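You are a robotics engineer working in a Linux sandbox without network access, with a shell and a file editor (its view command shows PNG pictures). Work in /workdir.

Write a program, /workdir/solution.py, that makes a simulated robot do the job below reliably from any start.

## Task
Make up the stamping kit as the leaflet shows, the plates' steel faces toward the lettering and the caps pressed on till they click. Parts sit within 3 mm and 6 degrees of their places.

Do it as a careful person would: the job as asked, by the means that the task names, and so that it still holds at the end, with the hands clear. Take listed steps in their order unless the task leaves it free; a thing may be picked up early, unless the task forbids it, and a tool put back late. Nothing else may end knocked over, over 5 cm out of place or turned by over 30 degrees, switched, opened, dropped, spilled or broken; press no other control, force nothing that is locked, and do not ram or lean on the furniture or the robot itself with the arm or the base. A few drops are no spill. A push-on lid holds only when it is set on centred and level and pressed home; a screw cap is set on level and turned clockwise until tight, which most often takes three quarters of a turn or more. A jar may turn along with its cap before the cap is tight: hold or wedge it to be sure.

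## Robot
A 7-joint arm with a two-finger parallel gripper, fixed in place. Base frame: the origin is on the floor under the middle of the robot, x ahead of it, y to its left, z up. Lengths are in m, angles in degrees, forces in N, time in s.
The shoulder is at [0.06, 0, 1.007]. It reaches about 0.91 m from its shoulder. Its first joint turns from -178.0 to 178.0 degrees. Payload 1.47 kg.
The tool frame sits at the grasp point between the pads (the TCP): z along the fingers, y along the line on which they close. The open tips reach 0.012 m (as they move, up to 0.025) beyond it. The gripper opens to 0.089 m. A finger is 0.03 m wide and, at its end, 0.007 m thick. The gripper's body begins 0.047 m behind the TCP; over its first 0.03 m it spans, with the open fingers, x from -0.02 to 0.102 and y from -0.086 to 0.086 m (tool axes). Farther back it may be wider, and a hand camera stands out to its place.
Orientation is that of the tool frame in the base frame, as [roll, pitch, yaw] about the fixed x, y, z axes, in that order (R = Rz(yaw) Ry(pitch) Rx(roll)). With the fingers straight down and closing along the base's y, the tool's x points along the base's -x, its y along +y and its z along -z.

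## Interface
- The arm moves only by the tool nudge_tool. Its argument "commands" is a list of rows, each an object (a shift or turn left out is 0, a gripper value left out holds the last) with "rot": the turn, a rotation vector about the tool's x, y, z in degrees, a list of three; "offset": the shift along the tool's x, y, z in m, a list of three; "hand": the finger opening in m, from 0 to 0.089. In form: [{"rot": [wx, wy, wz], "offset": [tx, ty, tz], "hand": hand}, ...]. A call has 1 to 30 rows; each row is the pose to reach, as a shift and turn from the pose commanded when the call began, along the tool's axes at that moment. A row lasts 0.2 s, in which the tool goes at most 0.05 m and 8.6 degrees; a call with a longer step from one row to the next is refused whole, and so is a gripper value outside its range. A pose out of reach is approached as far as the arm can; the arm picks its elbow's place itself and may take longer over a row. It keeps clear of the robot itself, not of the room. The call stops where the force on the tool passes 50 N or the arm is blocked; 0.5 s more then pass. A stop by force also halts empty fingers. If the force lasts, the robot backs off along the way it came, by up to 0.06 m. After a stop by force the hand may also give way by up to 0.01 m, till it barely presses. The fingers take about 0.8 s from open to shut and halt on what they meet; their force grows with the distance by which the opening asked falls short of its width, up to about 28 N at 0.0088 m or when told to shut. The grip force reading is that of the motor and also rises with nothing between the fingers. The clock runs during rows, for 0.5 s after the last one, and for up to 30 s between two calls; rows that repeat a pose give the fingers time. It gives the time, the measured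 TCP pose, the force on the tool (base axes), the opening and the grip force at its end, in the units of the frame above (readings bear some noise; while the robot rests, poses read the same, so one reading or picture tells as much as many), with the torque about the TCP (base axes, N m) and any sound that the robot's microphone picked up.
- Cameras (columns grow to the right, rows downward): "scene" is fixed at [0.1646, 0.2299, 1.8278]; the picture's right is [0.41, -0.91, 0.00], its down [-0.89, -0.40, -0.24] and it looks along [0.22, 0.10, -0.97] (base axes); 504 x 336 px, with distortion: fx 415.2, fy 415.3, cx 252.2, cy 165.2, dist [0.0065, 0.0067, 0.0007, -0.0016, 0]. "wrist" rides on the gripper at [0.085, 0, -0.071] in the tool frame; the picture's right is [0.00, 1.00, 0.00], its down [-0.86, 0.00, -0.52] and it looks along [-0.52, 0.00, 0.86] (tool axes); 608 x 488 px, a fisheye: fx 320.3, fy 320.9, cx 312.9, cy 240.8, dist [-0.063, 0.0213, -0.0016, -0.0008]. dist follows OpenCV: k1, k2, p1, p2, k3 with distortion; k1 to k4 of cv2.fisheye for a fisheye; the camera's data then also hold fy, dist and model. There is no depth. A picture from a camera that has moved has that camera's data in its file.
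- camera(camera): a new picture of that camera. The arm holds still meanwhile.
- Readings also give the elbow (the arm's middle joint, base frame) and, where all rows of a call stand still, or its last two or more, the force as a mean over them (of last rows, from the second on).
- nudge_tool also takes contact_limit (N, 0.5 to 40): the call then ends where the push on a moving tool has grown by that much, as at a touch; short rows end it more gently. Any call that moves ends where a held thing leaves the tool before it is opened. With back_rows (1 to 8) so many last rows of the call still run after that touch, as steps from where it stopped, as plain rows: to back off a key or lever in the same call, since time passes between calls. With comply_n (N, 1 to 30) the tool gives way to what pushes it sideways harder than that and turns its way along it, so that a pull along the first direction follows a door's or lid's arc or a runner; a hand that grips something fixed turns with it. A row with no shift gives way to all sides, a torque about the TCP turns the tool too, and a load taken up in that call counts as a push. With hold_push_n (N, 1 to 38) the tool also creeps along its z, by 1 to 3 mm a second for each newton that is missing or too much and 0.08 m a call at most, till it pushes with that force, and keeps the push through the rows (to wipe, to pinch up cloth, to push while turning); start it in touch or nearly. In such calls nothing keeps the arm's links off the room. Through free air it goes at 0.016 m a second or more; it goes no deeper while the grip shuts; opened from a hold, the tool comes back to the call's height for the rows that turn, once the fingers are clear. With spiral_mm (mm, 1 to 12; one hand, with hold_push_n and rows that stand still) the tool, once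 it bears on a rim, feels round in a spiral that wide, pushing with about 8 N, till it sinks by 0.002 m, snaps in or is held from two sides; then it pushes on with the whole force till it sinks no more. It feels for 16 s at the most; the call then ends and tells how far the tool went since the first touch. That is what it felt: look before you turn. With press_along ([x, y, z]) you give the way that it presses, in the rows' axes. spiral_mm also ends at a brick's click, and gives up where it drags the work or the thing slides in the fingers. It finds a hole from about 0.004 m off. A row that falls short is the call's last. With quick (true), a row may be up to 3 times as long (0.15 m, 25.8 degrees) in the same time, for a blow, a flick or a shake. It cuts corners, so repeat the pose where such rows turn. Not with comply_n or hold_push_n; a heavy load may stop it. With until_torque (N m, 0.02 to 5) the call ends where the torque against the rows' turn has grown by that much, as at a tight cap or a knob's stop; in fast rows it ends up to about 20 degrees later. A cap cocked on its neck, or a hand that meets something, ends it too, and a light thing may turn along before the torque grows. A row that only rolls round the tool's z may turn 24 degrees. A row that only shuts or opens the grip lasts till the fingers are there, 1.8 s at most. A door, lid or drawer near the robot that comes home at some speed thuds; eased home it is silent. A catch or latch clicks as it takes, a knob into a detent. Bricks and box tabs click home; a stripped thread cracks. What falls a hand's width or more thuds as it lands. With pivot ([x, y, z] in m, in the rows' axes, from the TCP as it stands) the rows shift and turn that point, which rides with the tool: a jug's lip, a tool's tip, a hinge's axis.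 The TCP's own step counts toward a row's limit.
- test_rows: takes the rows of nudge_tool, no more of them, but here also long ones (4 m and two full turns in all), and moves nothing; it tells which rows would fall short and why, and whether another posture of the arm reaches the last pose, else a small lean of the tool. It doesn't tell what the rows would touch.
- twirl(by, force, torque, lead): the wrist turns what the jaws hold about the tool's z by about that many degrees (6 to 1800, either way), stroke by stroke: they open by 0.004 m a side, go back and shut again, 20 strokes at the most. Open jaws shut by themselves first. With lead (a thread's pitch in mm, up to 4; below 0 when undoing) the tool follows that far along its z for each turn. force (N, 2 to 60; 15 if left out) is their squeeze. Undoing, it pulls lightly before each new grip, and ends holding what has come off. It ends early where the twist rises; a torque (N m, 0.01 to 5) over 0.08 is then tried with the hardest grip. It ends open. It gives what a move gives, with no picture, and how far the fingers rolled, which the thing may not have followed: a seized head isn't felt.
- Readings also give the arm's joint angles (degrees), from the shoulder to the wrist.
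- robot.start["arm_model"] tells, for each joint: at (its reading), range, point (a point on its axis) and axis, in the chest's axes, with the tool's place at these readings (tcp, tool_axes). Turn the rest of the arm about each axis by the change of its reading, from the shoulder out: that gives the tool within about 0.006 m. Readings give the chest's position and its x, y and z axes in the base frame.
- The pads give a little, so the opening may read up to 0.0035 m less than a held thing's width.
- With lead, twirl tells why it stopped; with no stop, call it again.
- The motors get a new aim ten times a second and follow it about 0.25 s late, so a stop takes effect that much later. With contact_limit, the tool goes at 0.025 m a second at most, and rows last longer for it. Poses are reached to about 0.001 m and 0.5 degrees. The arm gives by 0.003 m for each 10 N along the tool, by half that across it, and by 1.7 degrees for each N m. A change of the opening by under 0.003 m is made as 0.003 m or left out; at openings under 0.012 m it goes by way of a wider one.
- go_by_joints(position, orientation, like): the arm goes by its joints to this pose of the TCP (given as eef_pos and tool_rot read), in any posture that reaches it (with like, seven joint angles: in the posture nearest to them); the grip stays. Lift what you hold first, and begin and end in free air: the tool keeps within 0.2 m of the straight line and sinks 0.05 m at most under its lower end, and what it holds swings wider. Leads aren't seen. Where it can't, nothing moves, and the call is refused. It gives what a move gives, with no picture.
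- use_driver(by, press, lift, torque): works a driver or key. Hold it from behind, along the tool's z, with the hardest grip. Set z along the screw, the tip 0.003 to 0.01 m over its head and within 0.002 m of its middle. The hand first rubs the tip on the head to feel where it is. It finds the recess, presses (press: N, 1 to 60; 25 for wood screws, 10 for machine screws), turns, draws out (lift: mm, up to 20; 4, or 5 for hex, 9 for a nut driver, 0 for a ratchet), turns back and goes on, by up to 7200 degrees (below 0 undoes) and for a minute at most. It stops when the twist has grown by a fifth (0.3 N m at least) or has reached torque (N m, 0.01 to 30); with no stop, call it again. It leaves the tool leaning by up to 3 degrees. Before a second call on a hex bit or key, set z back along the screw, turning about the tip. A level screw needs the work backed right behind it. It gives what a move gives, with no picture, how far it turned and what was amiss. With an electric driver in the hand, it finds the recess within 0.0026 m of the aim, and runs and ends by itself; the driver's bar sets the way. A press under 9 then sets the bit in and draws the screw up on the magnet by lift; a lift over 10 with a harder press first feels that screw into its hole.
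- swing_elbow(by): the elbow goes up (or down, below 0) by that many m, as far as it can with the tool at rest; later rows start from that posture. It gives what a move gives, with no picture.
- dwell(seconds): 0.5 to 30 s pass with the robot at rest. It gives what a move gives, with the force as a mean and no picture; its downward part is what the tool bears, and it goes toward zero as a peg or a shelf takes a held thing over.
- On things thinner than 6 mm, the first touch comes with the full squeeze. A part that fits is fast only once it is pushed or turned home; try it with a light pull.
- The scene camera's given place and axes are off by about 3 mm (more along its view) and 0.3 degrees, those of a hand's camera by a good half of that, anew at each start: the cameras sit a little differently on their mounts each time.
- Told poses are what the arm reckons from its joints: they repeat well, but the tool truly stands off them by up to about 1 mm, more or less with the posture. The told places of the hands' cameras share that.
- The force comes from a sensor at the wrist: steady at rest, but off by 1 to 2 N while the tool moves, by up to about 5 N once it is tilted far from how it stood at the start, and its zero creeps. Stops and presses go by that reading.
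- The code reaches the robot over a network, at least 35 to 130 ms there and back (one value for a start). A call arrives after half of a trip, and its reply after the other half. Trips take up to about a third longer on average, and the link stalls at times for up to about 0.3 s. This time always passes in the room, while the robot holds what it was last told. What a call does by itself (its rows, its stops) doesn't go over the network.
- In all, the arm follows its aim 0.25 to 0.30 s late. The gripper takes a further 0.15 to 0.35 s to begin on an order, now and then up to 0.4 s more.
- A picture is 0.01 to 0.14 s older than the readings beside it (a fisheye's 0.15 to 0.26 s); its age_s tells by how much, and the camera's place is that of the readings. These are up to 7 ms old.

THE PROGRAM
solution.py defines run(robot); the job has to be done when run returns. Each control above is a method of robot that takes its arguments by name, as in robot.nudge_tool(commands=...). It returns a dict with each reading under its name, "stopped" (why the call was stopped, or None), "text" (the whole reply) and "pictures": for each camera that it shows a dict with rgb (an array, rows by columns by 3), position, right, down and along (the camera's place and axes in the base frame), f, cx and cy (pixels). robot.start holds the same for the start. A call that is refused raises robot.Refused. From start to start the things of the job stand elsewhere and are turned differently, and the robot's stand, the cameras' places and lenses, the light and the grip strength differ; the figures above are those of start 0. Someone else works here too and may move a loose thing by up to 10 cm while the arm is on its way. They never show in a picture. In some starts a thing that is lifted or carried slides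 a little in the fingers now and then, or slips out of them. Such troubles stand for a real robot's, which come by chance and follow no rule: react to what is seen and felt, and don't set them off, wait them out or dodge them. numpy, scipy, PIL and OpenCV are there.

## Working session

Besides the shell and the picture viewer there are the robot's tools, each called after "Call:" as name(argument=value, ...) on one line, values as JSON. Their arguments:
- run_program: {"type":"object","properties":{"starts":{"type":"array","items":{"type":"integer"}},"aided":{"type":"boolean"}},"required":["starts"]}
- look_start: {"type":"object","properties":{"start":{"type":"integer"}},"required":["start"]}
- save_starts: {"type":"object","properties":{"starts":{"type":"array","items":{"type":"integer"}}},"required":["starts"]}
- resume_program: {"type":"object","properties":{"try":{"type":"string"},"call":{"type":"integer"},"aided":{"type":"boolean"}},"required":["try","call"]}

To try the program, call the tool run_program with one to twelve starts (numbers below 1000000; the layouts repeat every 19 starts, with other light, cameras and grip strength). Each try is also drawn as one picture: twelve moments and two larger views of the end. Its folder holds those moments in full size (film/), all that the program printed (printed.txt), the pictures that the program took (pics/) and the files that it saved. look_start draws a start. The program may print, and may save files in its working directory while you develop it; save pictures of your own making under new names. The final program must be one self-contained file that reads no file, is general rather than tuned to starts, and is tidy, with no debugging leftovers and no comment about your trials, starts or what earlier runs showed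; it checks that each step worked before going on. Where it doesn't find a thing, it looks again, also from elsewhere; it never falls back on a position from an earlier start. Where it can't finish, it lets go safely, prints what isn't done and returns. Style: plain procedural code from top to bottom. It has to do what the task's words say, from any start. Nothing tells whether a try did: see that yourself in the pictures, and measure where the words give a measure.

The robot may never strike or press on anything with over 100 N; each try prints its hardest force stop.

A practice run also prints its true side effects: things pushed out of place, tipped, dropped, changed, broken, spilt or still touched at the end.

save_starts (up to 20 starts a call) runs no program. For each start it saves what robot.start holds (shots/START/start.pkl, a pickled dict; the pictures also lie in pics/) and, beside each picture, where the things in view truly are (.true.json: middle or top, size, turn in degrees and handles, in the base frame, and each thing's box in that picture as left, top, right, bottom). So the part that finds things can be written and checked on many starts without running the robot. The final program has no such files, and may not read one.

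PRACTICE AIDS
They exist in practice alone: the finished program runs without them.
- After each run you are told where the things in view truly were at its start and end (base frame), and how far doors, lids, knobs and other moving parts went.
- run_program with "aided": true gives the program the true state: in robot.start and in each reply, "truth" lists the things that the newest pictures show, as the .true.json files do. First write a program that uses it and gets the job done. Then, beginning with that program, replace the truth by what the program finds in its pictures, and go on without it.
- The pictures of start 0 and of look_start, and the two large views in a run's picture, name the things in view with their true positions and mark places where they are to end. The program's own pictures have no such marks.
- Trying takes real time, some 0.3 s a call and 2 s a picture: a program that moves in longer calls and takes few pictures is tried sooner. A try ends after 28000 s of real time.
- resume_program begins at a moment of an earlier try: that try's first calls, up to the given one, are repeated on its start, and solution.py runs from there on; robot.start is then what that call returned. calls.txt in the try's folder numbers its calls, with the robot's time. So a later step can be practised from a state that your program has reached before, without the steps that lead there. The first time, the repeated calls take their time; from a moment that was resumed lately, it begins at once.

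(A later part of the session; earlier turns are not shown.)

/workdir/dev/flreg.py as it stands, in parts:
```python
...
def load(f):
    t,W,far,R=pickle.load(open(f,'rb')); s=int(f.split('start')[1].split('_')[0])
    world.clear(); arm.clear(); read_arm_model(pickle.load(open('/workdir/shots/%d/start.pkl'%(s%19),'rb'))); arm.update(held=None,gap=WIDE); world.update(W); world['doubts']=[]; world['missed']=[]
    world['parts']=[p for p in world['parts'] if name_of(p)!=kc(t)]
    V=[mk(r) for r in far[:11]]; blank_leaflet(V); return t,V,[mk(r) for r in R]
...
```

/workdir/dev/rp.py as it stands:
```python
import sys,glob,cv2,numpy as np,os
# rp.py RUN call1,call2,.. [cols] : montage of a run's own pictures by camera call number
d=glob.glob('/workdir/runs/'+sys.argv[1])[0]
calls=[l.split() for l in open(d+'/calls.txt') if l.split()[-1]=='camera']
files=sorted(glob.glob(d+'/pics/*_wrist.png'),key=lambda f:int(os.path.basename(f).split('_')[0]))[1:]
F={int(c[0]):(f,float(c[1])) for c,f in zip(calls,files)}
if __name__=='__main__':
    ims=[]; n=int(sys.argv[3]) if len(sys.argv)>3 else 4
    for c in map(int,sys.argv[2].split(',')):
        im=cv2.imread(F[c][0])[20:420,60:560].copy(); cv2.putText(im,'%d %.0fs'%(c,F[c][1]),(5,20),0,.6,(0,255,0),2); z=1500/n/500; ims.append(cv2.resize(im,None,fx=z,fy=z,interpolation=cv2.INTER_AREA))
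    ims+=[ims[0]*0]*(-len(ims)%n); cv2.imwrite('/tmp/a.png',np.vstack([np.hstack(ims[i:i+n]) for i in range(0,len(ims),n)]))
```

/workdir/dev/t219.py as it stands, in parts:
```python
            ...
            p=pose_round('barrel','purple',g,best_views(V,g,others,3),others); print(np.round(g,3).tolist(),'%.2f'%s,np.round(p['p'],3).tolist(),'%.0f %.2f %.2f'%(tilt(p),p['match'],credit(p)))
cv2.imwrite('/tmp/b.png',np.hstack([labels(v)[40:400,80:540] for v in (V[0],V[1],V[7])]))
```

```bash
cd /workdir && ls runs/037_start228/pics | head; cat runs/037_start228/pics/001_wrist.json | head -40; ls runs/037_start228/pics | wc -l
```

```text
000_scene.json
000_scene.png
000_wrist.json
000_wrist.png
006_wrist.json
006_wrist.png
009_wrist.json
009_wrist.png
013_wrist.json
013_wrist.png
402cat: runs/037_start228/pics/001_wrist.json: No such file or directory
```

```bash
cd /workdir && cat runs/037_start228/pics/006_wrist.json | tr -d ' \n' | head -c 900; echo; cat > dev/ev.py <<'E'
import sys,glob,json,os,numpy as np
for d in sorted(glob.glob('/workdir/runs/03[78]_start*')):
    calls=[l.split() for l in open(d+'/calls.txt') if l.split()[-1]=='camera']
    files=sorted(glob.glob(d+'/pics/*_wrist.json'),key=lambda f:int(os.path.basename(f).split('_')[0]))[1:]
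    hi=[(int(c[0]),float(c[1])) for c,f in zip(calls,files) if json.load(open(f))['position'][2]>1.12]
    groups=[]
    for c,t in hi:
        if groups and c-groups[-1][1]<12: groups[-1][1]=c; groups[-1][3]+=1
        else: groups.append([c,c,t,1])
    print(os.path.basename(d),len(calls),[(g[0],round(g[2]),g[3]) for g in groups])
E
python3 dev/ev.py
```

```text
{"position":[0.4849,0.1134,1.1853],"right":[0.258,-0.9662,-0.0005],"down":[-0.9553,-0.255,-0.1499],"along":[0.1448,0.0392,-0.9887],"f":320.3,"cx":312.9,"cy":240.8,"fy":320.9,"dist":[-0.063,0.0213,-0.0016,-0.0008],"model":"fisheye","age_s":0.199}
037_start228 199 [(5, 7, 10), (142, 307, 8), (188, 409, 8), (553, 1046, 8), (608, 1163, 8), (959, 1853, 8)]
037_start229 126 [(5, 7, 10)]
037_start230 146 [(5, 7, 10), (76, 192, 8)]
037_start231 129 [(5, 7, 10), (208, 345, 8)]
037_start232 161 [(5, 6, 10), (57, 118, 8), (767, 1373, 8)]
037_start233 149 [(5, 6, 10), (92, 175, 8), (425, 753, 8)]
038_start234 132 [(5, 6, 10), (147, 256, 8)]
038_start235 129 [(5, 6, 10), (56, 110, 8)]
038_start236 115 [(5, 7, 10)]
038_start237 138 [(5, 7, 10), (147, 262, 8)]
038_start238 131 [(5, 6, 10), (161, 332, 8)]
038_start239 117 [(5, 6, 10)]
```

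```bash
cd /workdir && python3 - <<'E'
import glob
d='/workdir/runs/037_start228'
c=[int(l.split()[0]) for l in open(d+'/calls.txt') if l.split()[-1]=='camera']
out=[]
for s in (142,188,553,608,959):
    i=c.index(s); out+=c[i-5:i]
print(','.join(map(str,out)))
open('/tmp/l','w').write(','.join(map(str,out)))
E
python3 dev/rp.py 037_start228 $(cat /tmp/l) 5
```

```text
113,121,125,128,132,169,173,176,180,184,514,532,536,539,543,584,587,591,594,598,925,937,941,944,949
```

View /tmp/a.png

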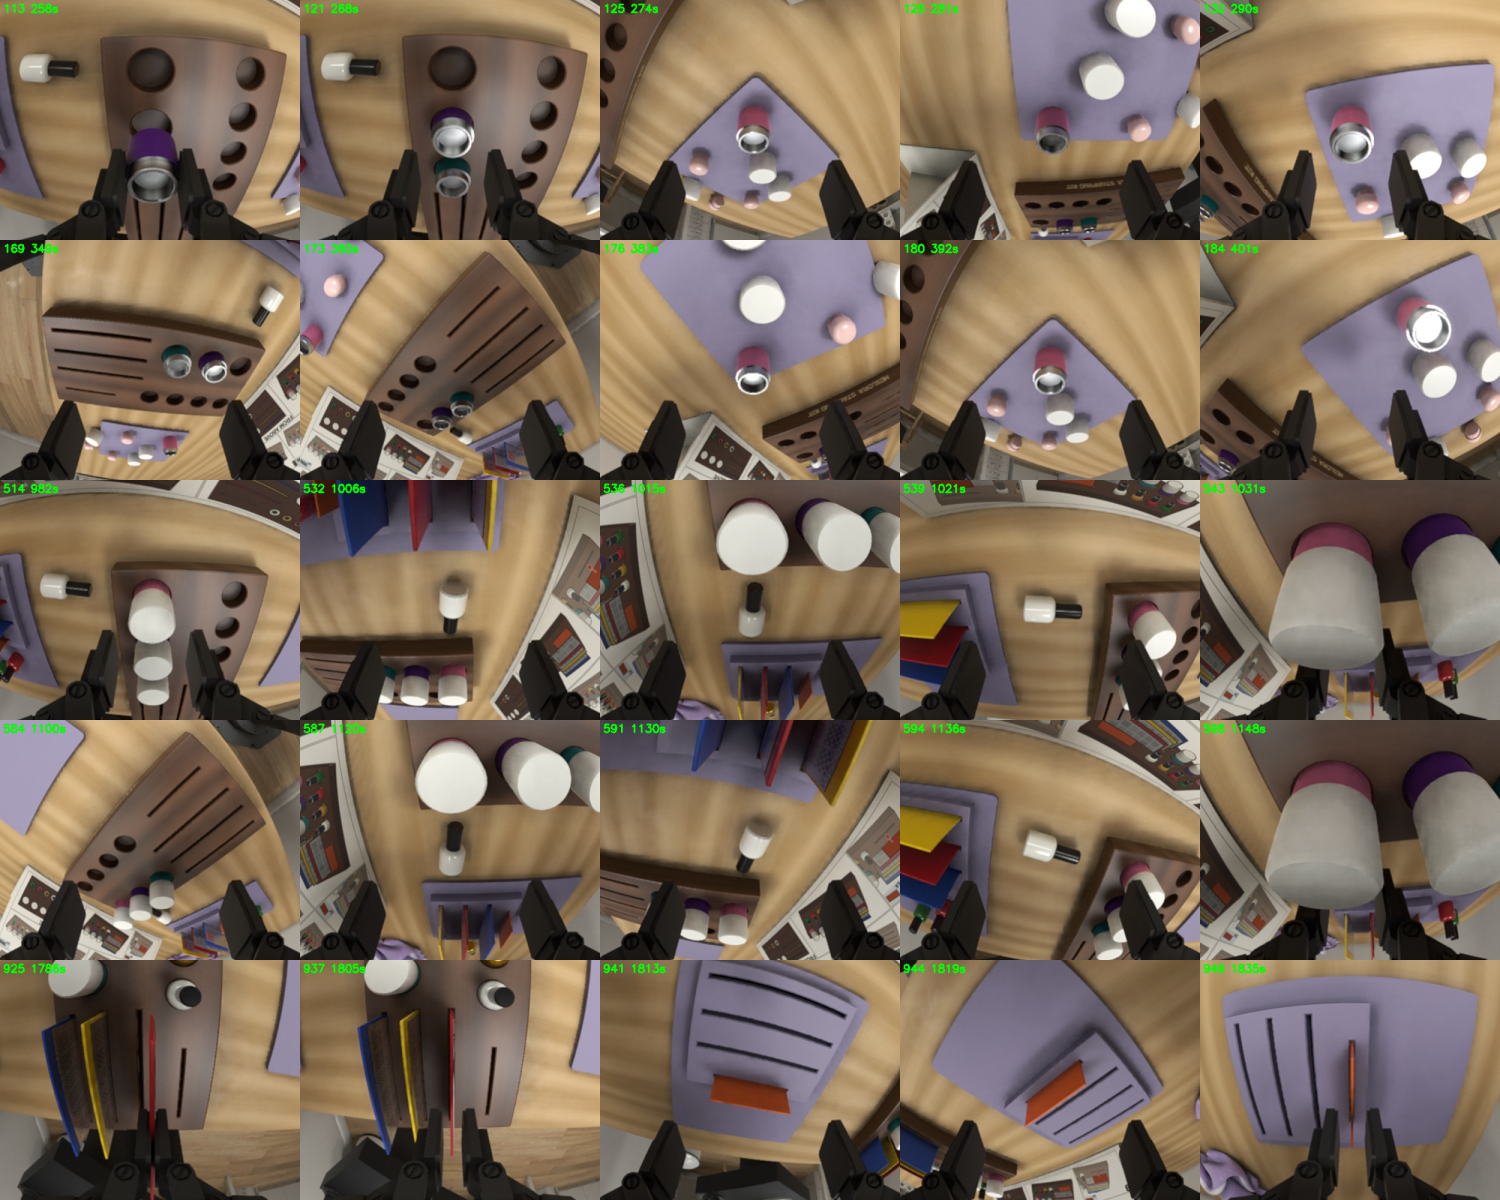

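```bash
cd /workdir && sed -n 1,156p src/f_job.py; sed -n 5,22p src/e_move.py; sed -n 945,962p runs/037_start228/calls.txt; python3 - <<'E'
import glob,subprocess,cv2,numpy as np
rows=[]
for run,ss in (('037_start228',[(959,'after')]),('037_start230',[76]),('037_start231',[208]),('037_start232',[57,767]),('037_start233',[92,425])):
    c=[int(l.split()[0]) for l in open('/workdir/runs/'+run+'/calls.txt') if l.split()[-1]=='camera']
    for s in ss:
        if isinstance(s,tuple): i=c.index(s[0]); sel=c[i+11:i+17]
        else: i=c.index(s); sel=c[i-4:i]+c[i+11:i+13]
        subprocess.run(['python3','dev/rp.py',run,','.join(map(str,sel)),'6']); rows.append(cv2.imread('/tmp/a.png'))
cv2.imwrite('/tmp/b.png',np.vstack(rows))
E
```

```text
# ---------------------------------------------------------------- the job

def seat_of(k, stance=np.eye(3)):
    """The part of a step as it is to stand or, turned by the stance, as it may stand there in between."""
    kind, colour, x, y = KIT[k]
    seat = new_part(kind, colour, placed(world["caddy"], np.array([x, y, CADDY[2] / 2 - DEPTH])), world["caddy"]["R"] @ stance)
    if kind in ("head", "cap"):
        seat["p"][:2] = world["set"][k % 3]["p"][:2]
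    seat["p"][2] += SEATING[kind][0] + abs(stance[2]) @ seat["size"] / 2
    seat["p"] -= 0.035 * stance[0, 0] * stance[2, 0] * world["caddy"]["R"][:, 0]     # aslant: low corner to the slot's end
    return seat


def is_seated(part, k, shift=0.004):
    """Whether a part's middle and top are where they belong, and a plate faces the right way."""
    seat, top = seat_of(k), part["size"] * UP / 2
    facing = part["kind"] != "plate" or angle(part["R"][:, 1], seat["R"][:, 1]) < 10
    off = max(np.linalg.norm(part["p"] - seat["p"]), 0.9 * np.linalg.norm(placed(part, top) - placed(seat, top)))
    return facing and off < shift


def forget(part):
    world["parts"] = [other for other in world["parts"] if other is not part]


def near_parts(part, reach):
    return [other for other in world["parts"] if other is not part and np.linalg.norm(other["p"] - part["p"]) < reach]


def vanished(part, views):
    """Whether the views show the bare ground through the place where the part was."""
    spots = placed(part, (corners([0.3, 0.3, 0.3]) + [0, 0, 0.2 * (part["kind"] in FLAT)]) * part["size"])
    bare = []
    for view in views:
        pixels = project(view, spots)
        visible = (sample(view["free"], pixels) > 0.99) & ~hidden(spots, view["eye"], solids(part))
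        bare += list(sample(view["is"]["ground"], pixels)[visible])
    return len(bare) > 5 and np.mean(bare) > 0.75


def pose_of(part, views):
    """The part fitted anew to the views, and let down on the table, mat, rack or caddy if it is nearly there."""
    if part["kind"] in FLAT:
        found = pose_flat(part, [part["p"]], views, solids(part))
    else:
        found = pose_round(part["kind"], part["colour"], part["p"], views, solids(part))
    above = min(foot(found) - world["table"] - np.array([0, MAT, MAT + RACK[2], CADDY[2]]), key=abs)
    return dict(found, p=found["p"] - UP * above * (abs(above) < 0.003))


def examine(part, wary):
    """Measures a part and its neighbours from close by; False if it is not there or, when wary, a neighbour is gone."""
    views = look_closely(part, 2)
    if not views or (wary and any(vanished(other, views) for other in near_parts(part, 0.16))):
        return False
    found = pose_of(part, views)
    if found["match"] < 0.6 or tilt(found) > 5:
        views = look_closely(found if found["match"] > 0.3 else part, 1, views=views)
        found = pose_of(part, views)
    if found["match"] < 0.4:
        world["doubts"].append((name_of(part), part["p"]))
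    if found["match"] < 0.3 or is_double(found, part):
        return False
    part.update(found)
    for other in near_parts(part, 0.085):
        found = pose_of(other, views)
        if found["match"] > 0.5 and found["seen"] > 40 and np.linalg.norm(found["p"] - other["p"]) < 0.015:
            other.update(found)
    return True


def locate(k, wary):
    """The part for a step, freshly measured; the table is surveyed again when things aren't where they were."""
    for _ in range(4):
        surveyed = world["stale"] and survey()
        known, seat = [part for part in world["parts"] if name_of(part) == KIT[k][:2]], seat_of(k)
        if known:
            part = min(known, key=lambda part: tilt(part) / 90 - part["match"] + part.get("tries", 0) / 4
                       - 9 * (np.linalg.norm(part["p"] - seat["p"]) < 0.025))
            if examine(part, wary and not surveyed):
                return part
        wary, world["stale"] = False, True
    return None


def drift(part, view):
    """How far the view shows a part to lie off its known place, on the level; None if it isn't there."""
    R = turn("z", bearing(arm["R"][:, 1]))
    level = dict(part, R=R, sections=[(points @ part["R"].T @ R, colour) for points, colour in part["sections"]])
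    slack = [0.002, 0.001, 0] if part["kind"] in FLAT else [0.002, 0.002, 0.001]
    seen = fit(level, [view], slack + [0] * 3, (7, 4, 2, 2), solids(part))
    least, shift = 0.45 if vanished(part, [view]) else 0.15 * (seen["seen"] > 20), seen["p"] - part["p"]
    if seen["match"] < least or np.linalg.norm(shift) > 0.005:
        return None
    shift *= (1 - UP) * (seen["match"] > 0.35)
    return shift * min(1, np.linalg.norm(shift) / 0.003)


def straighten():
    """Sets a held plate upright where it leans in a slot."""
    part = carried()
    normal, pivot = part["R"][:, 1], np.r_[part["p"][:2], foot(part) + DEPTH / 2]
    if part["kind"] in FLAT and 0.03 < abs(normal[2]) < 0.2:
        R = Rotation.from_rotvec(normal[2] * np.cross(UP, normal)).as_matrix()
        pivot -= normal * ((pivot - part["p"]) @ normal)
        move(pivot + R @ (arm["p"] - pivot), R @ arm["R"], step=0.002)


def bite(part):
    """How far the finger tips reach over the faces of a flat part."""
    tips = (arm["p"] + TIP * arm["R"][:, 2] - part["p"]) @ part["R"]
    return min((part["size"] / 2 - abs(tips))[::2]) * (part["kind"] in FLAT)


def pick(part, p, R, opening, width):
    """Checks the part once more from just before the grasp, and takes hold of it."""
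    if not travel(p - 0.04 * R[:, 2], R, opening):
        return False
    shift, world["stale"] = drift(part, look()), True
    if shift is None:
        world["failed"].append((p, R))
        return False
    p, part["p"] = p + shift, part["p"] + shift
    settle(p - 0.04 * R[:, 2], R)
    if not move(p, R, step=0.01, contact_limit=6) and bite(part) > 0.009 and not by_edges(part, width):
        p = arm["p"] - 0.002 * R[:, 2]
        move(p, R)
    if np.linalg.norm(arm["p"] - p) < 0.004:
        if by_edges(part, width):
            ahead = (tip_reach(width) - tip_reach(opening)) * R[:, 2]      # the tips come forward as they shut
            move(p + ahead + 0.003 * R[:, 2], R, step=0.002, contact_limit=2.5)
            settle(arm["p"] - ahead, R)
        grip((width - 0.01) * by_edges(part, width))
        if abs(arm["gap"] - width) < min(0.005, 0.6 * width):
            held = dict(part, p=(part["p"] - arm["p"]) @ arm["R"] * [1, 0, 1], R=R.T @ part["R"])
            arm.update(held=held, taken=part, width=width)
            forget(part)
            world["stale"] = False
            straighten()
            return bool(arm["held"])
        grip(opening)
    world["failed"].append((p, R))
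    back_off(0.04)
    return False


def lift():
    """Raises the held part; one that is pinched by its edges gets the full squeeze once it is clear."""
    move(arm["p"] + 0.04 * UP, step=0.01)
    if arm["held"] and by_edges(arm["held"], arm["width"]):
        grip(0)
    return bool(arm["held"])


def note(reply):
    """Keeps the readings of a reply, and notices a click or the loss of the held part."""
    arm.update(p=np.array(reply["eef_pos"], float), R=turn("xyz", reply["tool_rot"]), gap=reply["finger_gap"],
               force=reply["ft_force"][2], stopped=reply["stopped"])
    arm["clicked"] |= any(word in str(reply.get("heard")) for word in ("snap", "click"))
    if arm["held"] and arm["gap"] < 0.4 * arm["width"]:
        world["parts"].append(arm["taken"])
        arm["held"], world["stale"] = None, True


def nudge(rows, **options):
    note(arm["robot"].nudge_tool(commands=rows, **options))


def grip(gap):
    nudge([{"hand": float(min(gap, WIDE))}])


945 1824.1 s nudge_tool
946 1830.7 s nudge_tool
947 1834.2 s nudge_tool
948 1835.2 s nudge_tool
949 1835.4 s camera
950 1836.4 s nudge_tool
951 1837.4 s nudge_tool
952 1838.2 s nudge_tool
953 1840.4 s nudge_tool
954 1841.7 s nudge_tool
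955 1843.2 s nudge_tool
956 1845.1 s nudge_tool
957 1851.6 s nudge_tool
958 1852.6 s nudge_tool
959 1852.7 s camera
960 1855.4 s nudge_tool
961 1856.5 s nudge_tool
962 1856.6 s camera
```

View /tmp/b.png

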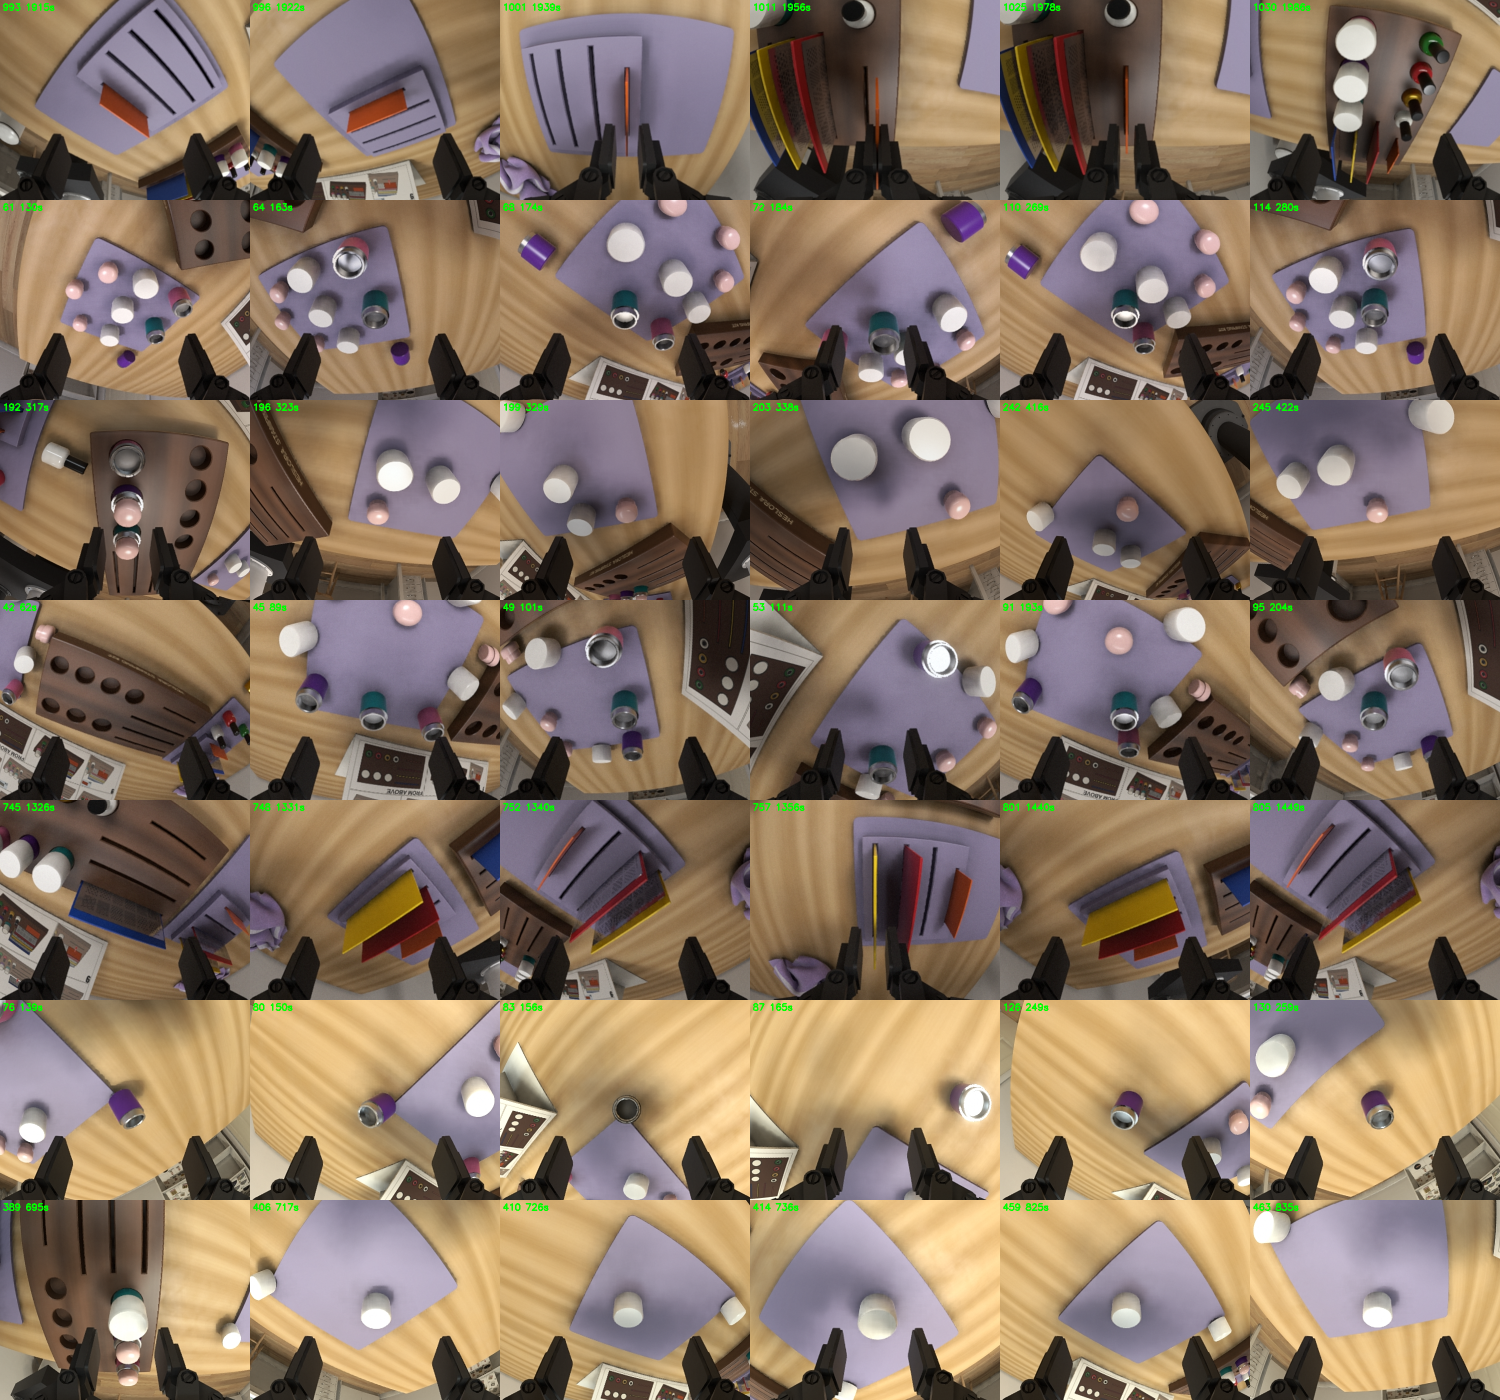

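```bash
cd /workdir && sed -n 22,93p src/e_move.py; f(){ awk -v a=$2 -v b=$3 '$1>=a&&$1<=b{printf "%s:%s%.1f ",$1,substr($4,1,1),$2-t} {t=$2} END{print ""}' runs/$1/calls.txt; }; f 037_start228 949 959; f 037_start228 1001 1011; f 037_start232 757 767;  f 037_start232 808 828; f 037_start233 414 425; f 037_start233 463 482; for r in "038_start234 147" "038_start235 56" "038_start237 147" "038_start238 161"; do set -- $r; echo $1; f $1 $(($2-14)) $2; done
```

```text
def follow(points, frames, step=0.04, **options):
    """Leads the tool through the poses in rows that are short enough; False if it was stopped."""
    left = list(zip(points, frames))
    for _ in range(12):
        rows, p, R = [], arm["p"], arm["R"]
        while left and len(rows) < 30 and np.linalg.norm(turn_between(arm["R"], R)) < 150:
            spin = turn_between(R, left[0][1])
            share = 1 / max(1, np.ceil(max(np.linalg.norm(left[0][0] - p) / step, np.linalg.norm(spin) / 7.5)))
            p, R = p + share * (left[0][0] - p), R @ Rotation.from_rotvec(share * spin, degrees=True).as_matrix()
            rows.append({"offset": ((p - arm["p"]) @ arm["R"]).tolist(), "rot": turn_between(arm["R"], R).tolist()})
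            left = left[1:] if share == 1 else left
        nudge(rows, **options)
        if arm["stopped"] or not left:
            break
    return not arm["stopped"]


def move(p, R=None, **options):
    return follow([p], [arm["R"] if R is None else R], **options)


def back_off(way):
    move(arm["p"] - way * arm["R"][:, 2], step=0.02)


def push(force, count, way=np.zeros(3)):
    """Presses downward with that force for that many rows, while going along the way."""
    rows = [{"offset": (share * way @ arm["R"]).tolist()} for share in np.linspace(0, 1, count)]
    nudge(rows, hold_push_n=force, press_along=(-UP @ arm["R"]).tolist())


def is_at(p, R, shift, degrees):
    return np.linalg.norm(arm["p"] - p) < shift and np.linalg.norm(turn_between(arm["R"], R)) < degrees


def settle(p, R):
    """Takes out the small error with which a move ends."""
    for _ in range(3):
        if is_at(p, R, 0.0003, 0.3) or not move(p, R):
            break


def swing_to(p, R):
    """Goes by the joints to a pose in free air, into the posture with the elbow up."""
    try:
        note(arm["robot"].go_by_joints(position=list(p), like=postures(p[None], R[None])[0][0].tolist(),
                                       orientation=Rotation.from_matrix(R).as_euler("xyz", degrees=True).tolist()))
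    except arm["robot"].Refused:
        return False
    return True


def travel(p, R, gap=None):
    """Goes to a pose over the things, changing the opening on the way; False if it didn't get there as it set out."""
    held = arm["held"]
    points, frames = plan_route(p, R, arm["gap"] if gap is None else gap)
    if gap is not None and abs(gap - arm["gap"]) > 0.002:
        if not is_at(points[0], frames[0], 0.003, 3) and not move(points[0]):
            return False
        grip(gap)
    if not follow([*points, p], [*frames, R]):
        return False
    if not is_at(p, R, 0.008, 4):
        high = max(p[2], world["table"] + 0.3) * UP
        if move(arm["p"] * [1, 1, 0] + high) and swing_to(p * [1, 1, 0] + high, R):
            move(p, R)
        if not is_at(p, R, 0.008, 4) and arm["held"] is held:
            world["missed"].append((p, R))
    return is_at(p, R, 0.008, 4) and arm["held"] is held


949:c0.2 950:n1.0 951:n1.0 952:n0.8 953:n2.2 954:n1.3 955:n1.5 956:n1.9 957:n6.5 958:n1.0 959:c0.1 
1001:c0.1 1002:n1.1 1003:n0.8 1004:n0.9 1005:n2.2 1006:n1.3 1007:n1.6 1008:n6.7 1009:n1.3 1010:n1.1 1011:c0.1 
757:c0.0 758:n1.1 759:n0.8 760:n0.7 761:n2.2 762:n1.4 763:n1.9 764:n1.7 765:n6.2 766:n1.0 767:c0.0 
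808:n3.5 809:n1.0 810:c0.0 811:n1.0 812:n0.8 813:n2.1 814:n1.4 815:n1.0 816:n1.5 817:n3.5 818:n0.9 819:c0.1 820:n4.0 821:n1.1 822:n1.0 823:n1.2 824:n0.7 825:n0.8 826:n0.8 827:n4.9 828:n1.4 
414:c0.1 415:n1.1 416:n0.8 417:n0.8 418:n2.1 419:n1.4 420:n1.6 421:n0.9 422:n1.8 423:n4.8 424:n1.0 425:c0.1 
463:c0.0 464:n4.0 465:n5.2 466:n1.0 467:c0.0 468:n1.0 469:n0.9 470:n0.7 471:n2.3 472:n1.9 473:n1.6 474:n3.9 475:n1.0 476:c0.0 477:n1.3 478:n1.2 479:n0.8 480:n0.8 481:n0.8 482:n2.9 
038_start234
133:n1.7 134:n4.4 135:n1.0 136:c0.1 137:n4.8 138:n1.0 139:c0.0 140:n4.6 141:n3.2 142:n1.0 143:c0.1 144:n1.8 145:n3.6 146:n1.0 147:c0.0 
038_start235
42:c0.1 43:n23.3 44:n0.9 45:c0.1 46:n5.4 47:n1.0 48:c0.0 49:n4.0 50:n3.0 51:n1.0 52:c0.0 53:n1.8 54:n4.2 55:n1.0 56:c0.0 
038_start237
133:n4.0 134:n1.1 135:c0.0 136:n5.5 137:n1.0 138:c0.1 139:n5.0 140:n6.0 141:n1.0 142:c0.1 143:n1.0 144:n1.6 145:n3.8 146:n1.0 147:c0.1 
038_start238
147:n4.0 148:n1.1 149:c0.1 150:n6.5 151:n2.5 152:n1.0 153:c0.1 154:n3.9 155:n5.2 156:n1.0 157:c0.2 158:n1.6 159:n4.9 160:n1.0 161:c0.2 
```

```bash
cd /workdir && cmp solution.py final_v3.py && cat > solution.py <<'E'
def run(robot):
    print(robot.start["text"][:700])
E
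```

```text
(no output)
```

Call:
resume_program(try="037_start233", call=421)

```text
start 233: the program ran to its end; ended at 745 s after 0 calls; force stops 0; side effects: none; picture: runs/039_start233/film.png
truly, at the start (base frame, m): stamping caddy middle [0.462, 0.325, 0.755], turned -126.0 degrees; teal stamper barrel middle [0.758, 0.15, 0.768], turned -45.0 degrees; silicone head middle [0.584, 0.033, 0.753], turned -129.0 degrees; purple stamper barrel middle [0.862, 0.1, 0.764], turned -32.0 degrees; silicone head middle [0.668, 0.038, 0.761], turned -79.0 degrees; pink stamper barrel middle [0.715, 0.223, 0.768], turned -134.0 degrees; silicone head middle [0.713, 0.02, 0.761], turned -45.0 degrees; white mini polish middle [0.282, 0.422, 0.777], turned -43.0 degrees; gold mini polish middle [0.187, 0.483, 0.777], turned 163.0 degrees; red mini polish middle [0.321, 0.458, 0.777], turned 47.0 degrees; green mini polish middle [0.249, 0.454, 0.777], turned -43.0 degrees; blue backed plate middle [0.345, 0.523, 0.785], turned -43.0 degrees; yellow backed plate middle [0.392, 0.573, 0.785], turned -43.0 degrees; red backed plate middle [0.368, 0.548, 0.785], turned -43.0 degrees; plain scraper middle [0.322, 0.499, 0.773], turned -43.0 degrees; stamper cap middle [0.644, 0.155, 0.762], turned 48.0 degrees
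truly, at the end (base frame, m): stamping caddy middle [0.462, 0.325, 0.755], turned -126.0 degrees; teal stamper barrel middle [0.483, 0.281, 0.774], turned -45.0 degrees; purple stamper barrel middle [0.454, 0.241, 0.774], turned -164.0 degrees; silicone head middle [0.454, 0.24, 0.797], turned -34.0 degrees; white mini polish middle [0.282, 0.422, 0.777], turned -43.0 degrees; gold mini polish middle [0.187, 0.483, 0.777], turned 163.0 degrees; red mini polish middle [0.321, 0.458, 0.777], turned 47.0 degrees; green mini polish middle [0.249, 0.454, 0.777], turned -43.0 degrees; blue backed plate middle [0.345, 0.523, 0.785], turned -43.0 degrees; yellow backed plate middle [0.392, 0.573, 0.785], turned -43.0 degrees; red backed plate middle [0.368, 0.548, 0.785], turned -43.0 degrees; plain scraper middle [0.322, 0.499, 0.773], turned -43.0 degrees; stamper cap middle [0.483, 0.281, 0.8], turned 90.0 degrees; stamper cap middle [0.744, 0.079, 0.762], turned 168.0 degrees; stamper cap middle [0.585, 0.124, 0.76], turned 140.0 degrees; parts board middle [0.714, 0.106, 0.744], turned -45.0 degrees
time_s: 745.1
eef_pos: [0.7419, 0.0782, 0.8283]
tool_rot: [179.9, -0.2, 3.2]
ft_force: [0.2, 0.3, 0.0]
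ft_torque: [-0.08, 0.01, 0.01]
finger_gap: 0.0
finger_force: 21.7
joint angles: [9.9, 52.9, -5.8, 61.1, 5.0, 66.0, 1.1]
elbow: [0.3219, 0.0399, 1.1421]
joints allow a turn about the tool's z of: [190.0, -190.0]
chest position: [0.0, -0.0002, 1.007]
chest axes: [[1.0, 0.0, 0.0], [0.0, 1.0, 0.0], [0.0, 0.0, 1.0]]
stopped in row 1: the held thing left the tool; the commanded pose is now the measured one
```

Call:
resume_program(try="037_start232", call=763)

```text
start 232: the program ran to its end; ended at 1364 s after 0 calls; force stops 0; side effects: none; picture: runs/040_start232/film.png
truly, at the start (base frame, m): stamping caddy middle [0.549, 0.215, 0.755], turned -44.0 degrees; teal stamper barrel middle [0.793, 0.044, 0.768], turned -45.0 degrees; silicone head middle [0.62, 0.046, 0.753], turned -132.0 degrees; purple stamper barrel middle [0.844, -0.019, 0.768], turned 71.0 degrees; silicone head middle [0.706, -0.044, 0.761], turned -45.0 degrees; pink stamper barrel middle [0.735, 0.107, 0.768], turned -131.0 degrees; silicone head middle [0.75, -0.106, 0.761], turned 63.0 degrees; white mini polish middle [0.36, 0.333, 0.777], turned -105.0 degrees; gold mini polish middle [0.271, 0.214, 0.753], turned 130.0 degrees; red mini polish middle [0.335, 0.294, 0.777], turned -45.0 degrees; green mini polish middle [0.27, 0.359, 0.777], turned -45.0 degrees; blue backed plate middle [0.369, 0.426, 0.785], turned -45.0 degrees; yellow backed plate middle [0.417, 0.474, 0.785], turned -45.0 degrees; red backed plate middle [0.393, 0.45, 0.785], turned -45.0 degrees; plain scraper middle [0.345, 0.402, 0.773], turned -45.0 degrees; stamper cap middle [0.672, 0.067, 0.76], turned 64.0 degrees
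truly, at the end (base frame, m): stamping caddy middle [0.549, 0.215, 0.755], turned -44.0 degrees; white mini polish middle [0.524, 0.182, 0.783], turned -136.0 degrees; gold mini polish middle [0.554, 0.153, 0.783], turned -1.0 degrees; red mini polish middle [0.583, 0.126, 0.783], turned -131.0 degrees; green mini polish middle [0.613, 0.099, 0.783], turned -150.0 degrees; blue backed plate middle [0.538, 0.311, 0.791], turned -44.0 degrees; yellow backed plate middle [0.419, 0.474, 0.785], turned -45.0 degrees; red backed plate middle [0.393, 0.45, 0.785], turned -45.0 degrees; plain scraper middle [0.345, 0.402, 0.773], turned -45.0 degrees; stamper cap middle [0.669, 0.161, 0.8], turned 61.0 degrees; stamper cap middle [0.595, 0.229, 0.8], turned 65.0 degrees; stamper cap middle [0.632, 0.196, 0.8], turned 88.0 degrees; parts board middle [0.346, 0.403, 0.751], turned -45.0 degrees; purple towel middle [0.356, 0.73, 0.763], its own corners [[0.256, 0.72, 0.743], [0.39, 0.688, 0.742], [0.475, 0.768, 0.743], [0.274, 0.763, 0.751]], 25% lying open; stamping kit leaflet middle [0.807, 0.318, 0.873], turned -53.0 degrees
time_s: 1363.8
eef_pos: [0.4165, 0.4755, 0.8648]
tool_rot: [179.4, 0.1, -44.5]
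ft_force: [0.4, -0.4, -0.1]
ft_torque: [0.07, 0.05, -0.02]
finger_gap: 0.0
finger_force: 20.4
joint angles: [57.0, 30.0, -4.8, 93.2, 3.0, 57.5, 95.7]
elbow: [0.1679, 0.1581, 1.2351]
joints allow a turn about the tool's z of: [110.0, -300.0]
chest position: [0.0002, -0.0001, 1.0069]
chest axes: [[1.0, 0.0, 0.0], [0.0, 1.0, 0.0], [0.0, 0.0, 1.0]]
stopped in row 5: the held thing left the tool; the commanded pose is now the measured one
```

Call:
resume_program(try="037_start228", call=955)

```text
start 228: the program ran to its end; ended at 1843 s after 0 calls; force stops 0; side effects: none; picture: runs/041_start228/film.png
truly, at the start (base frame, m): stamping caddy middle [0.467, 0.304, 0.755], turned 50.0 degrees; teal stamper barrel middle [0.741, 0.191, 0.768], turned -139.0 degrees; silicone head middle [0.607, 0.159, 0.761], turned -131.0 degrees; purple stamper barrel middle [0.765, 0.143, 0.768], turned -45.0 degrees; silicone head middle [0.61, 0.029, 0.753], turned -41.0 degrees; pink stamper barrel middle [0.68, 0.228, 0.768], turned -45.0 degrees; silicone head middle [0.677, 0.055, 0.761], turned -45.0 degrees; white mini polish middle [0.448, 0.491, 0.754], turned 40.0 degrees; gold mini polish middle [0.188, 0.688, 0.754], turned -122.0 degrees; red mini polish middle [0.259, 0.486, 0.777], turned -20.0 degrees; green mini polish middle [0.199, 0.501, 0.777], turned -45.0 degrees; blue backed plate middle [0.298, 0.567, 0.785], turned -45.0 degrees; yellow backed plate middle [0.346, 0.615, 0.785], turned -45.0 degrees; red backed plate middle [0.322, 0.591, 0.785], turned -45.0 degrees; plain scraper middle [0.274, 0.543, 0.773], turned -45.0 degrees; stamper cap middle [0.575, 0.086, 0.759], turned 32.0 degrees
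truly, at the end (base frame, m): stamping caddy middle [0.467, 0.304, 0.755], turned 50.0 degrees; white mini polish middle [0.501, 0.279, 0.783], turned -120.0 degrees; gold mini polish middle [0.529, 0.311, 0.783], turned -68.0 degrees; red mini polish middle [0.555, 0.343, 0.783], turned -3.0 degrees; green mini polish middle [0.581, 0.373, 0.783], turned -69.0 degrees; blue backed plate middle [0.373, 0.285, 0.791], turned 49.0 degrees; yellow backed plate middle [0.398, 0.265, 0.791], turned 50.0 degrees; red backed plate middle [0.422, 0.244, 0.791], turned 50.0 degrees; plain scraper middle [0.275, 0.542, 0.773], turned -45.0 degrees; stamper cap middle [0.516, 0.425, 0.8], turned 67.0 degrees; stamper cap middle [0.451, 0.349, 0.8], turned 37.0 degrees; stamper cap middle [0.483, 0.387, 0.8], turned -9.0 degrees; parts board middle [0.276, 0.544, 0.751], turned -45.0 degrees; purple towel middle [0.286, 0.871, 0.763], its own corners [[0.185, 0.861, 0.743], [0.319, 0.829, 0.742], [0.404, 0.909, 0.743], [0.204, 0.905, 0.751]], 25% lying open; stamping kit leaflet middle [0.643, 0.571, 0.873], turned -48.0 degrees
time_s: 1843.2
eef_pos: [0.2741, 0.543, 0.8408]
tool_rot: [179.9, 0.5, -44.9]
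ft_force: [0.7, 0.3, 0.5]
ft_torque: [-0.06, 0.11, -0.01]
finger_gap: 0.0
finger_force: 22.5
joint angles: [77.8, 29.8, -11.2, 98.5, 7.6, 52.3, 108.3]
elbow: [0.11, 0.1842, 1.2359]
joints allow a turn about the tool's z of: [80.0, -320.0]
chest position: [0.0, -0.0001, 1.007]
chest axes: [[1.0, 0.0, 0.0], [0.0, 1.0, 0.0], [0.0, 0.0, 1.0]]
stopped in row 5: the held thing left the tool; the commanded pose is now the measured one
```

```bash
cd /workdir && cp final_v3.py solution.py && cmp solution.py runs/038_start239/solution.py && echo restored
```

```text
restored
```

```bash
cd /workdir && f(){ awk -v a=$2 -v b=$3 '$1>=a&&$1<=b{printf "%s:%s%.1f ",$1,substr($4,1,1),$2-t} {t=$2} END{print ""}' runs/$1/calls.txt; }; f 037_start228 128 142; f 037_start228 180 188; f 037_start228 539 553; f 037_start228 594 608; f 037_start228 640 690; f 037_start230 68 76; f 037_start231 199 208; f 037_start232 49 57; f 037_start233 83 92; python3 - <<'E'
import subprocess
c=[int(l.split()[0]) for l in open('/workdir/runs/037_start228/calls.txt') if l.split()[-1]=='camera']
i=c.index(188); j=c.index(608)
sel=[132,184]+c[i+11:i+17]+c[j+11:j+23]
subprocess.run(['python3','dev/rp.py','037_start228',','.join(map(str,sel)),'5'])
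E
```

```text
128:c0.1 129:n4.1 130:n3.9 131:n1.1 132:c0.1 133:n1.0 134:n0.9 135:n0.8 136:n2.3 137:n2.0 138:n1.9 139:n1.8 140:n4.5 141:n1.0 142:c0.2 
180:c0.1 181:n4.2 182:n3.9 183:n1.0 184:c0.2 185:n1.8 186:n4.5 187:n1.0 188:c0.2 
539:c0.1 540:n4.6 541:n4.1 542:n1.0 543:c0.1 544:n1.1 545:n0.8 546:n0.9 547:n2.2 548:n1.1 549:n1.1 550:n1.6 551:n5.1 552:n1.0 553:c0.1 
594:c0.1 595:n4.5 596:n5.3 597:n1.8 598:c0.1 599:n1.1 600:n0.8 601:n0.9 602:n2.3 603:n1.2 604:n1.1 605:n1.9 606:n4.8 607:n1.1 608:c0.1 
640:n18.9 641:n1.0 642:c0.1 643:n6.5 644:n1.2 645:n1.1 646:c0.1 647:n4.7 648:n1.0 649:c0.1 650:n7.0 651:n6.6 652:n4.5 653:n1.0 654:c0.1 655:n1.1 656:n0.8 657:n0.9 658:n2.2 659:n2.0 660:n1.7 661:n5.1 662:n1.8 663:n1.8 664:n1.3 665:n1.2 666:n1.1 667:n1.6 668:n2.3 669:n1.0 670:c0.1 671:n4.7 672:n1.1 673:c0.1 674:n6.7 675:n3.3 676:n1.0 677:c0.1 678:n4.4 679:n6.4 680:n1.9 681:c0.1 682:n1.2 683:n0.8 684:n0.9 685:n2.3 686:n2.0 687:n1.6 688:n6.7 689:n0.9 690:n2.0 
68:c0.2 69:n4.0 70:n4.4 71:n1.1 72:c0.1 73:n1.7 74:n4.9 75:n1.1 76:c0.1 
199:c0.0 200:n4.1 201:n4.0 202:n1.0 203:c0.1 204:n1.0 205:n1.6 206:n3.2 207:n1.0 208:c0.0 
49:c0.0 50:n3.4 51:n5.7 52:n1.0 53:c0.1 54:n1.5 55:n5.0 56:n1.0 57:c0.0 
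83:c0.1 84:n4.8 85:n2.3 86:n1.0 87:c0.0 88:n1.9 89:n2.2 90:n5.1 91:n1.0 92:c0.0 
```

View /tmp/a.png

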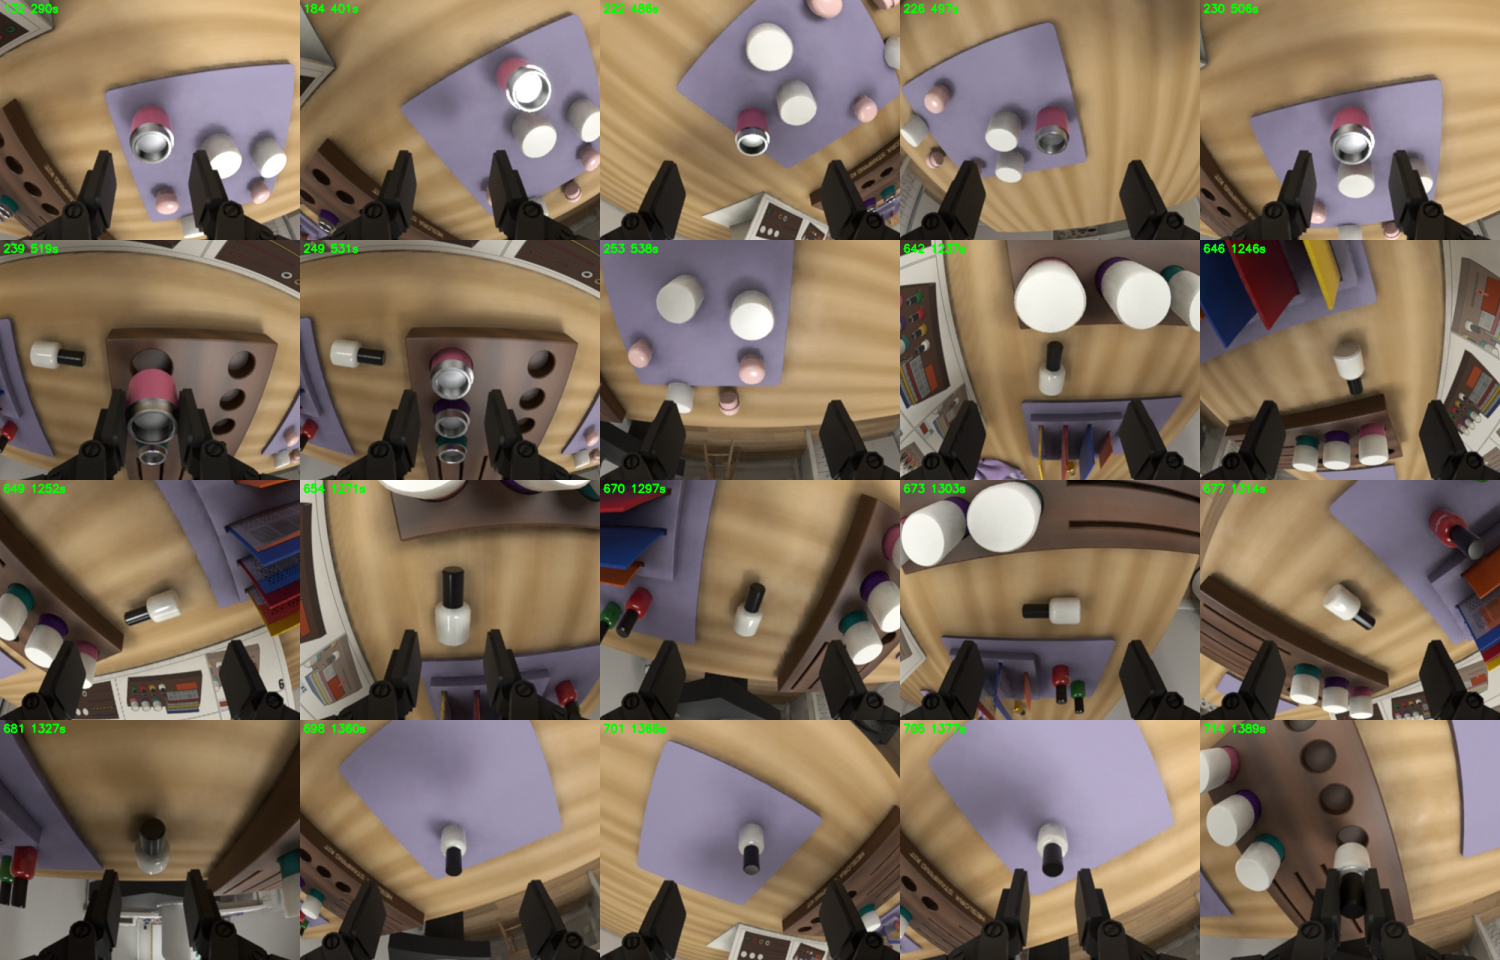

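```bash
cd /workdir && cmp solution.py final_v3.py && cat > solution.py <<'E'
def run(robot):
    print(robot.start["text"][:900])
E
```

```text
(no output)
```

Call:
resume_program(try="037_start228", call=138)

```text
start 228: the program ran to its end; ended at 299 s after 0 calls; force stops 0; side effects: none; picture: runs/042_start228/film.png
truly, at the start (base frame, m): stamping caddy middle [0.467, 0.304, 0.755], turned 50.0 degrees; teal stamper barrel middle [0.741, 0.191, 0.768], turned -139.0 degrees; silicone head middle [0.607, 0.159, 0.761], turned -131.0 degrees; purple stamper barrel middle [0.765, 0.143, 0.768], turned -45.0 degrees; silicone head middle [0.61, 0.029, 0.753], turned -41.0 degrees; pink stamper barrel middle [0.68, 0.228, 0.768], turned -45.0 degrees; silicone head middle [0.677, 0.055, 0.761], turned -45.0 degrees; white mini polish middle [0.448, 0.491, 0.754], turned 40.0 degrees; gold mini polish middle [0.188, 0.688, 0.754], turned -122.0 degrees; red mini polish middle [0.259, 0.486, 0.777], turned -20.0 degrees; green mini polish middle [0.199, 0.501, 0.777], turned -45.0 degrees; blue backed plate middle [0.298, 0.567, 0.785], turned -45.0 degrees; yellow backed plate middle [0.346, 0.615, 0.785], turned -45.0 degrees; red backed plate middle [0.322, 0.591, 0.785], turned -45.0 degrees; plain scraper middle [0.274, 0.543, 0.773], turned -45.0 degrees; stamper cap middle [0.575, 0.086, 0.759], turned 32.0 degrees
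truly, at the end (base frame, m): stamping caddy middle [0.467, 0.304, 0.755], turned 50.0 degrees; teal stamper barrel middle [0.451, 0.349, 0.774], turned -42.0 degrees; purple stamper barrel middle [0.484, 0.387, 0.774], turned -19.0 degrees; silicone head middle [0.61, 0.029, 0.753], turned -41.0 degrees; pink stamper barrel middle [0.68, 0.229, 0.768], turned -40.0 degrees; silicone head middle [0.677, 0.055, 0.761], turned -45.0 degrees; white mini polish middle [0.448, 0.491, 0.754], turned 40.0 degrees; gold mini polish middle [0.188, 0.688, 0.754], turned -122.0 degrees; red mini polish middle [0.259, 0.486, 0.777], turned -20.0 degrees; green mini polish middle [0.199, 0.501, 0.777], turned -45.0 degrees; blue backed plate middle [0.298, 0.567, 0.785], turned -45.0 degrees; yellow backed plate middle [0.346, 0.615, 0.785], turned -45.0 degrees; red backed plate middle [0.322, 0.591, 0.785], turned -45.0 degrees; plain scraper middle [0.274, 0.543, 0.773], turned -45.0 degrees; stamper cap middle [0.575, 0.086, 0.759], turned 32.0 degrees; stamper cap middle [0.692, 0.155, 0.762], turned -49.0 degrees
time_s: 299.1
eef_pos: [0.6799, 0.2271, 0.8318]
tool_rot: [-180.0, 0.0, 33.0]
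ft_force: [0.0, 0.1, -0.1]
ft_torque: [-0.02, 0.01, -0.01]
finger_gap: 0.0
finger_force: 20.9
joint angles: [13.7, 46.1, 9.7, 72.8, -7.9, 61.8, -8.7]
elbow: [0.298, 0.0672, 1.1729]
joints allow a turn about the tool's z of: [200.0, -180.0]
chest position: [0.0, -0.0001, 1.007]
chest axes: [[1.0, 0.0, 0.0], [0.0, 1.0, 0.0], [0.0, 0.0, 1.0]]
stopped in row 5: the held thing left the tool; the commanded pose is now the measured one
```

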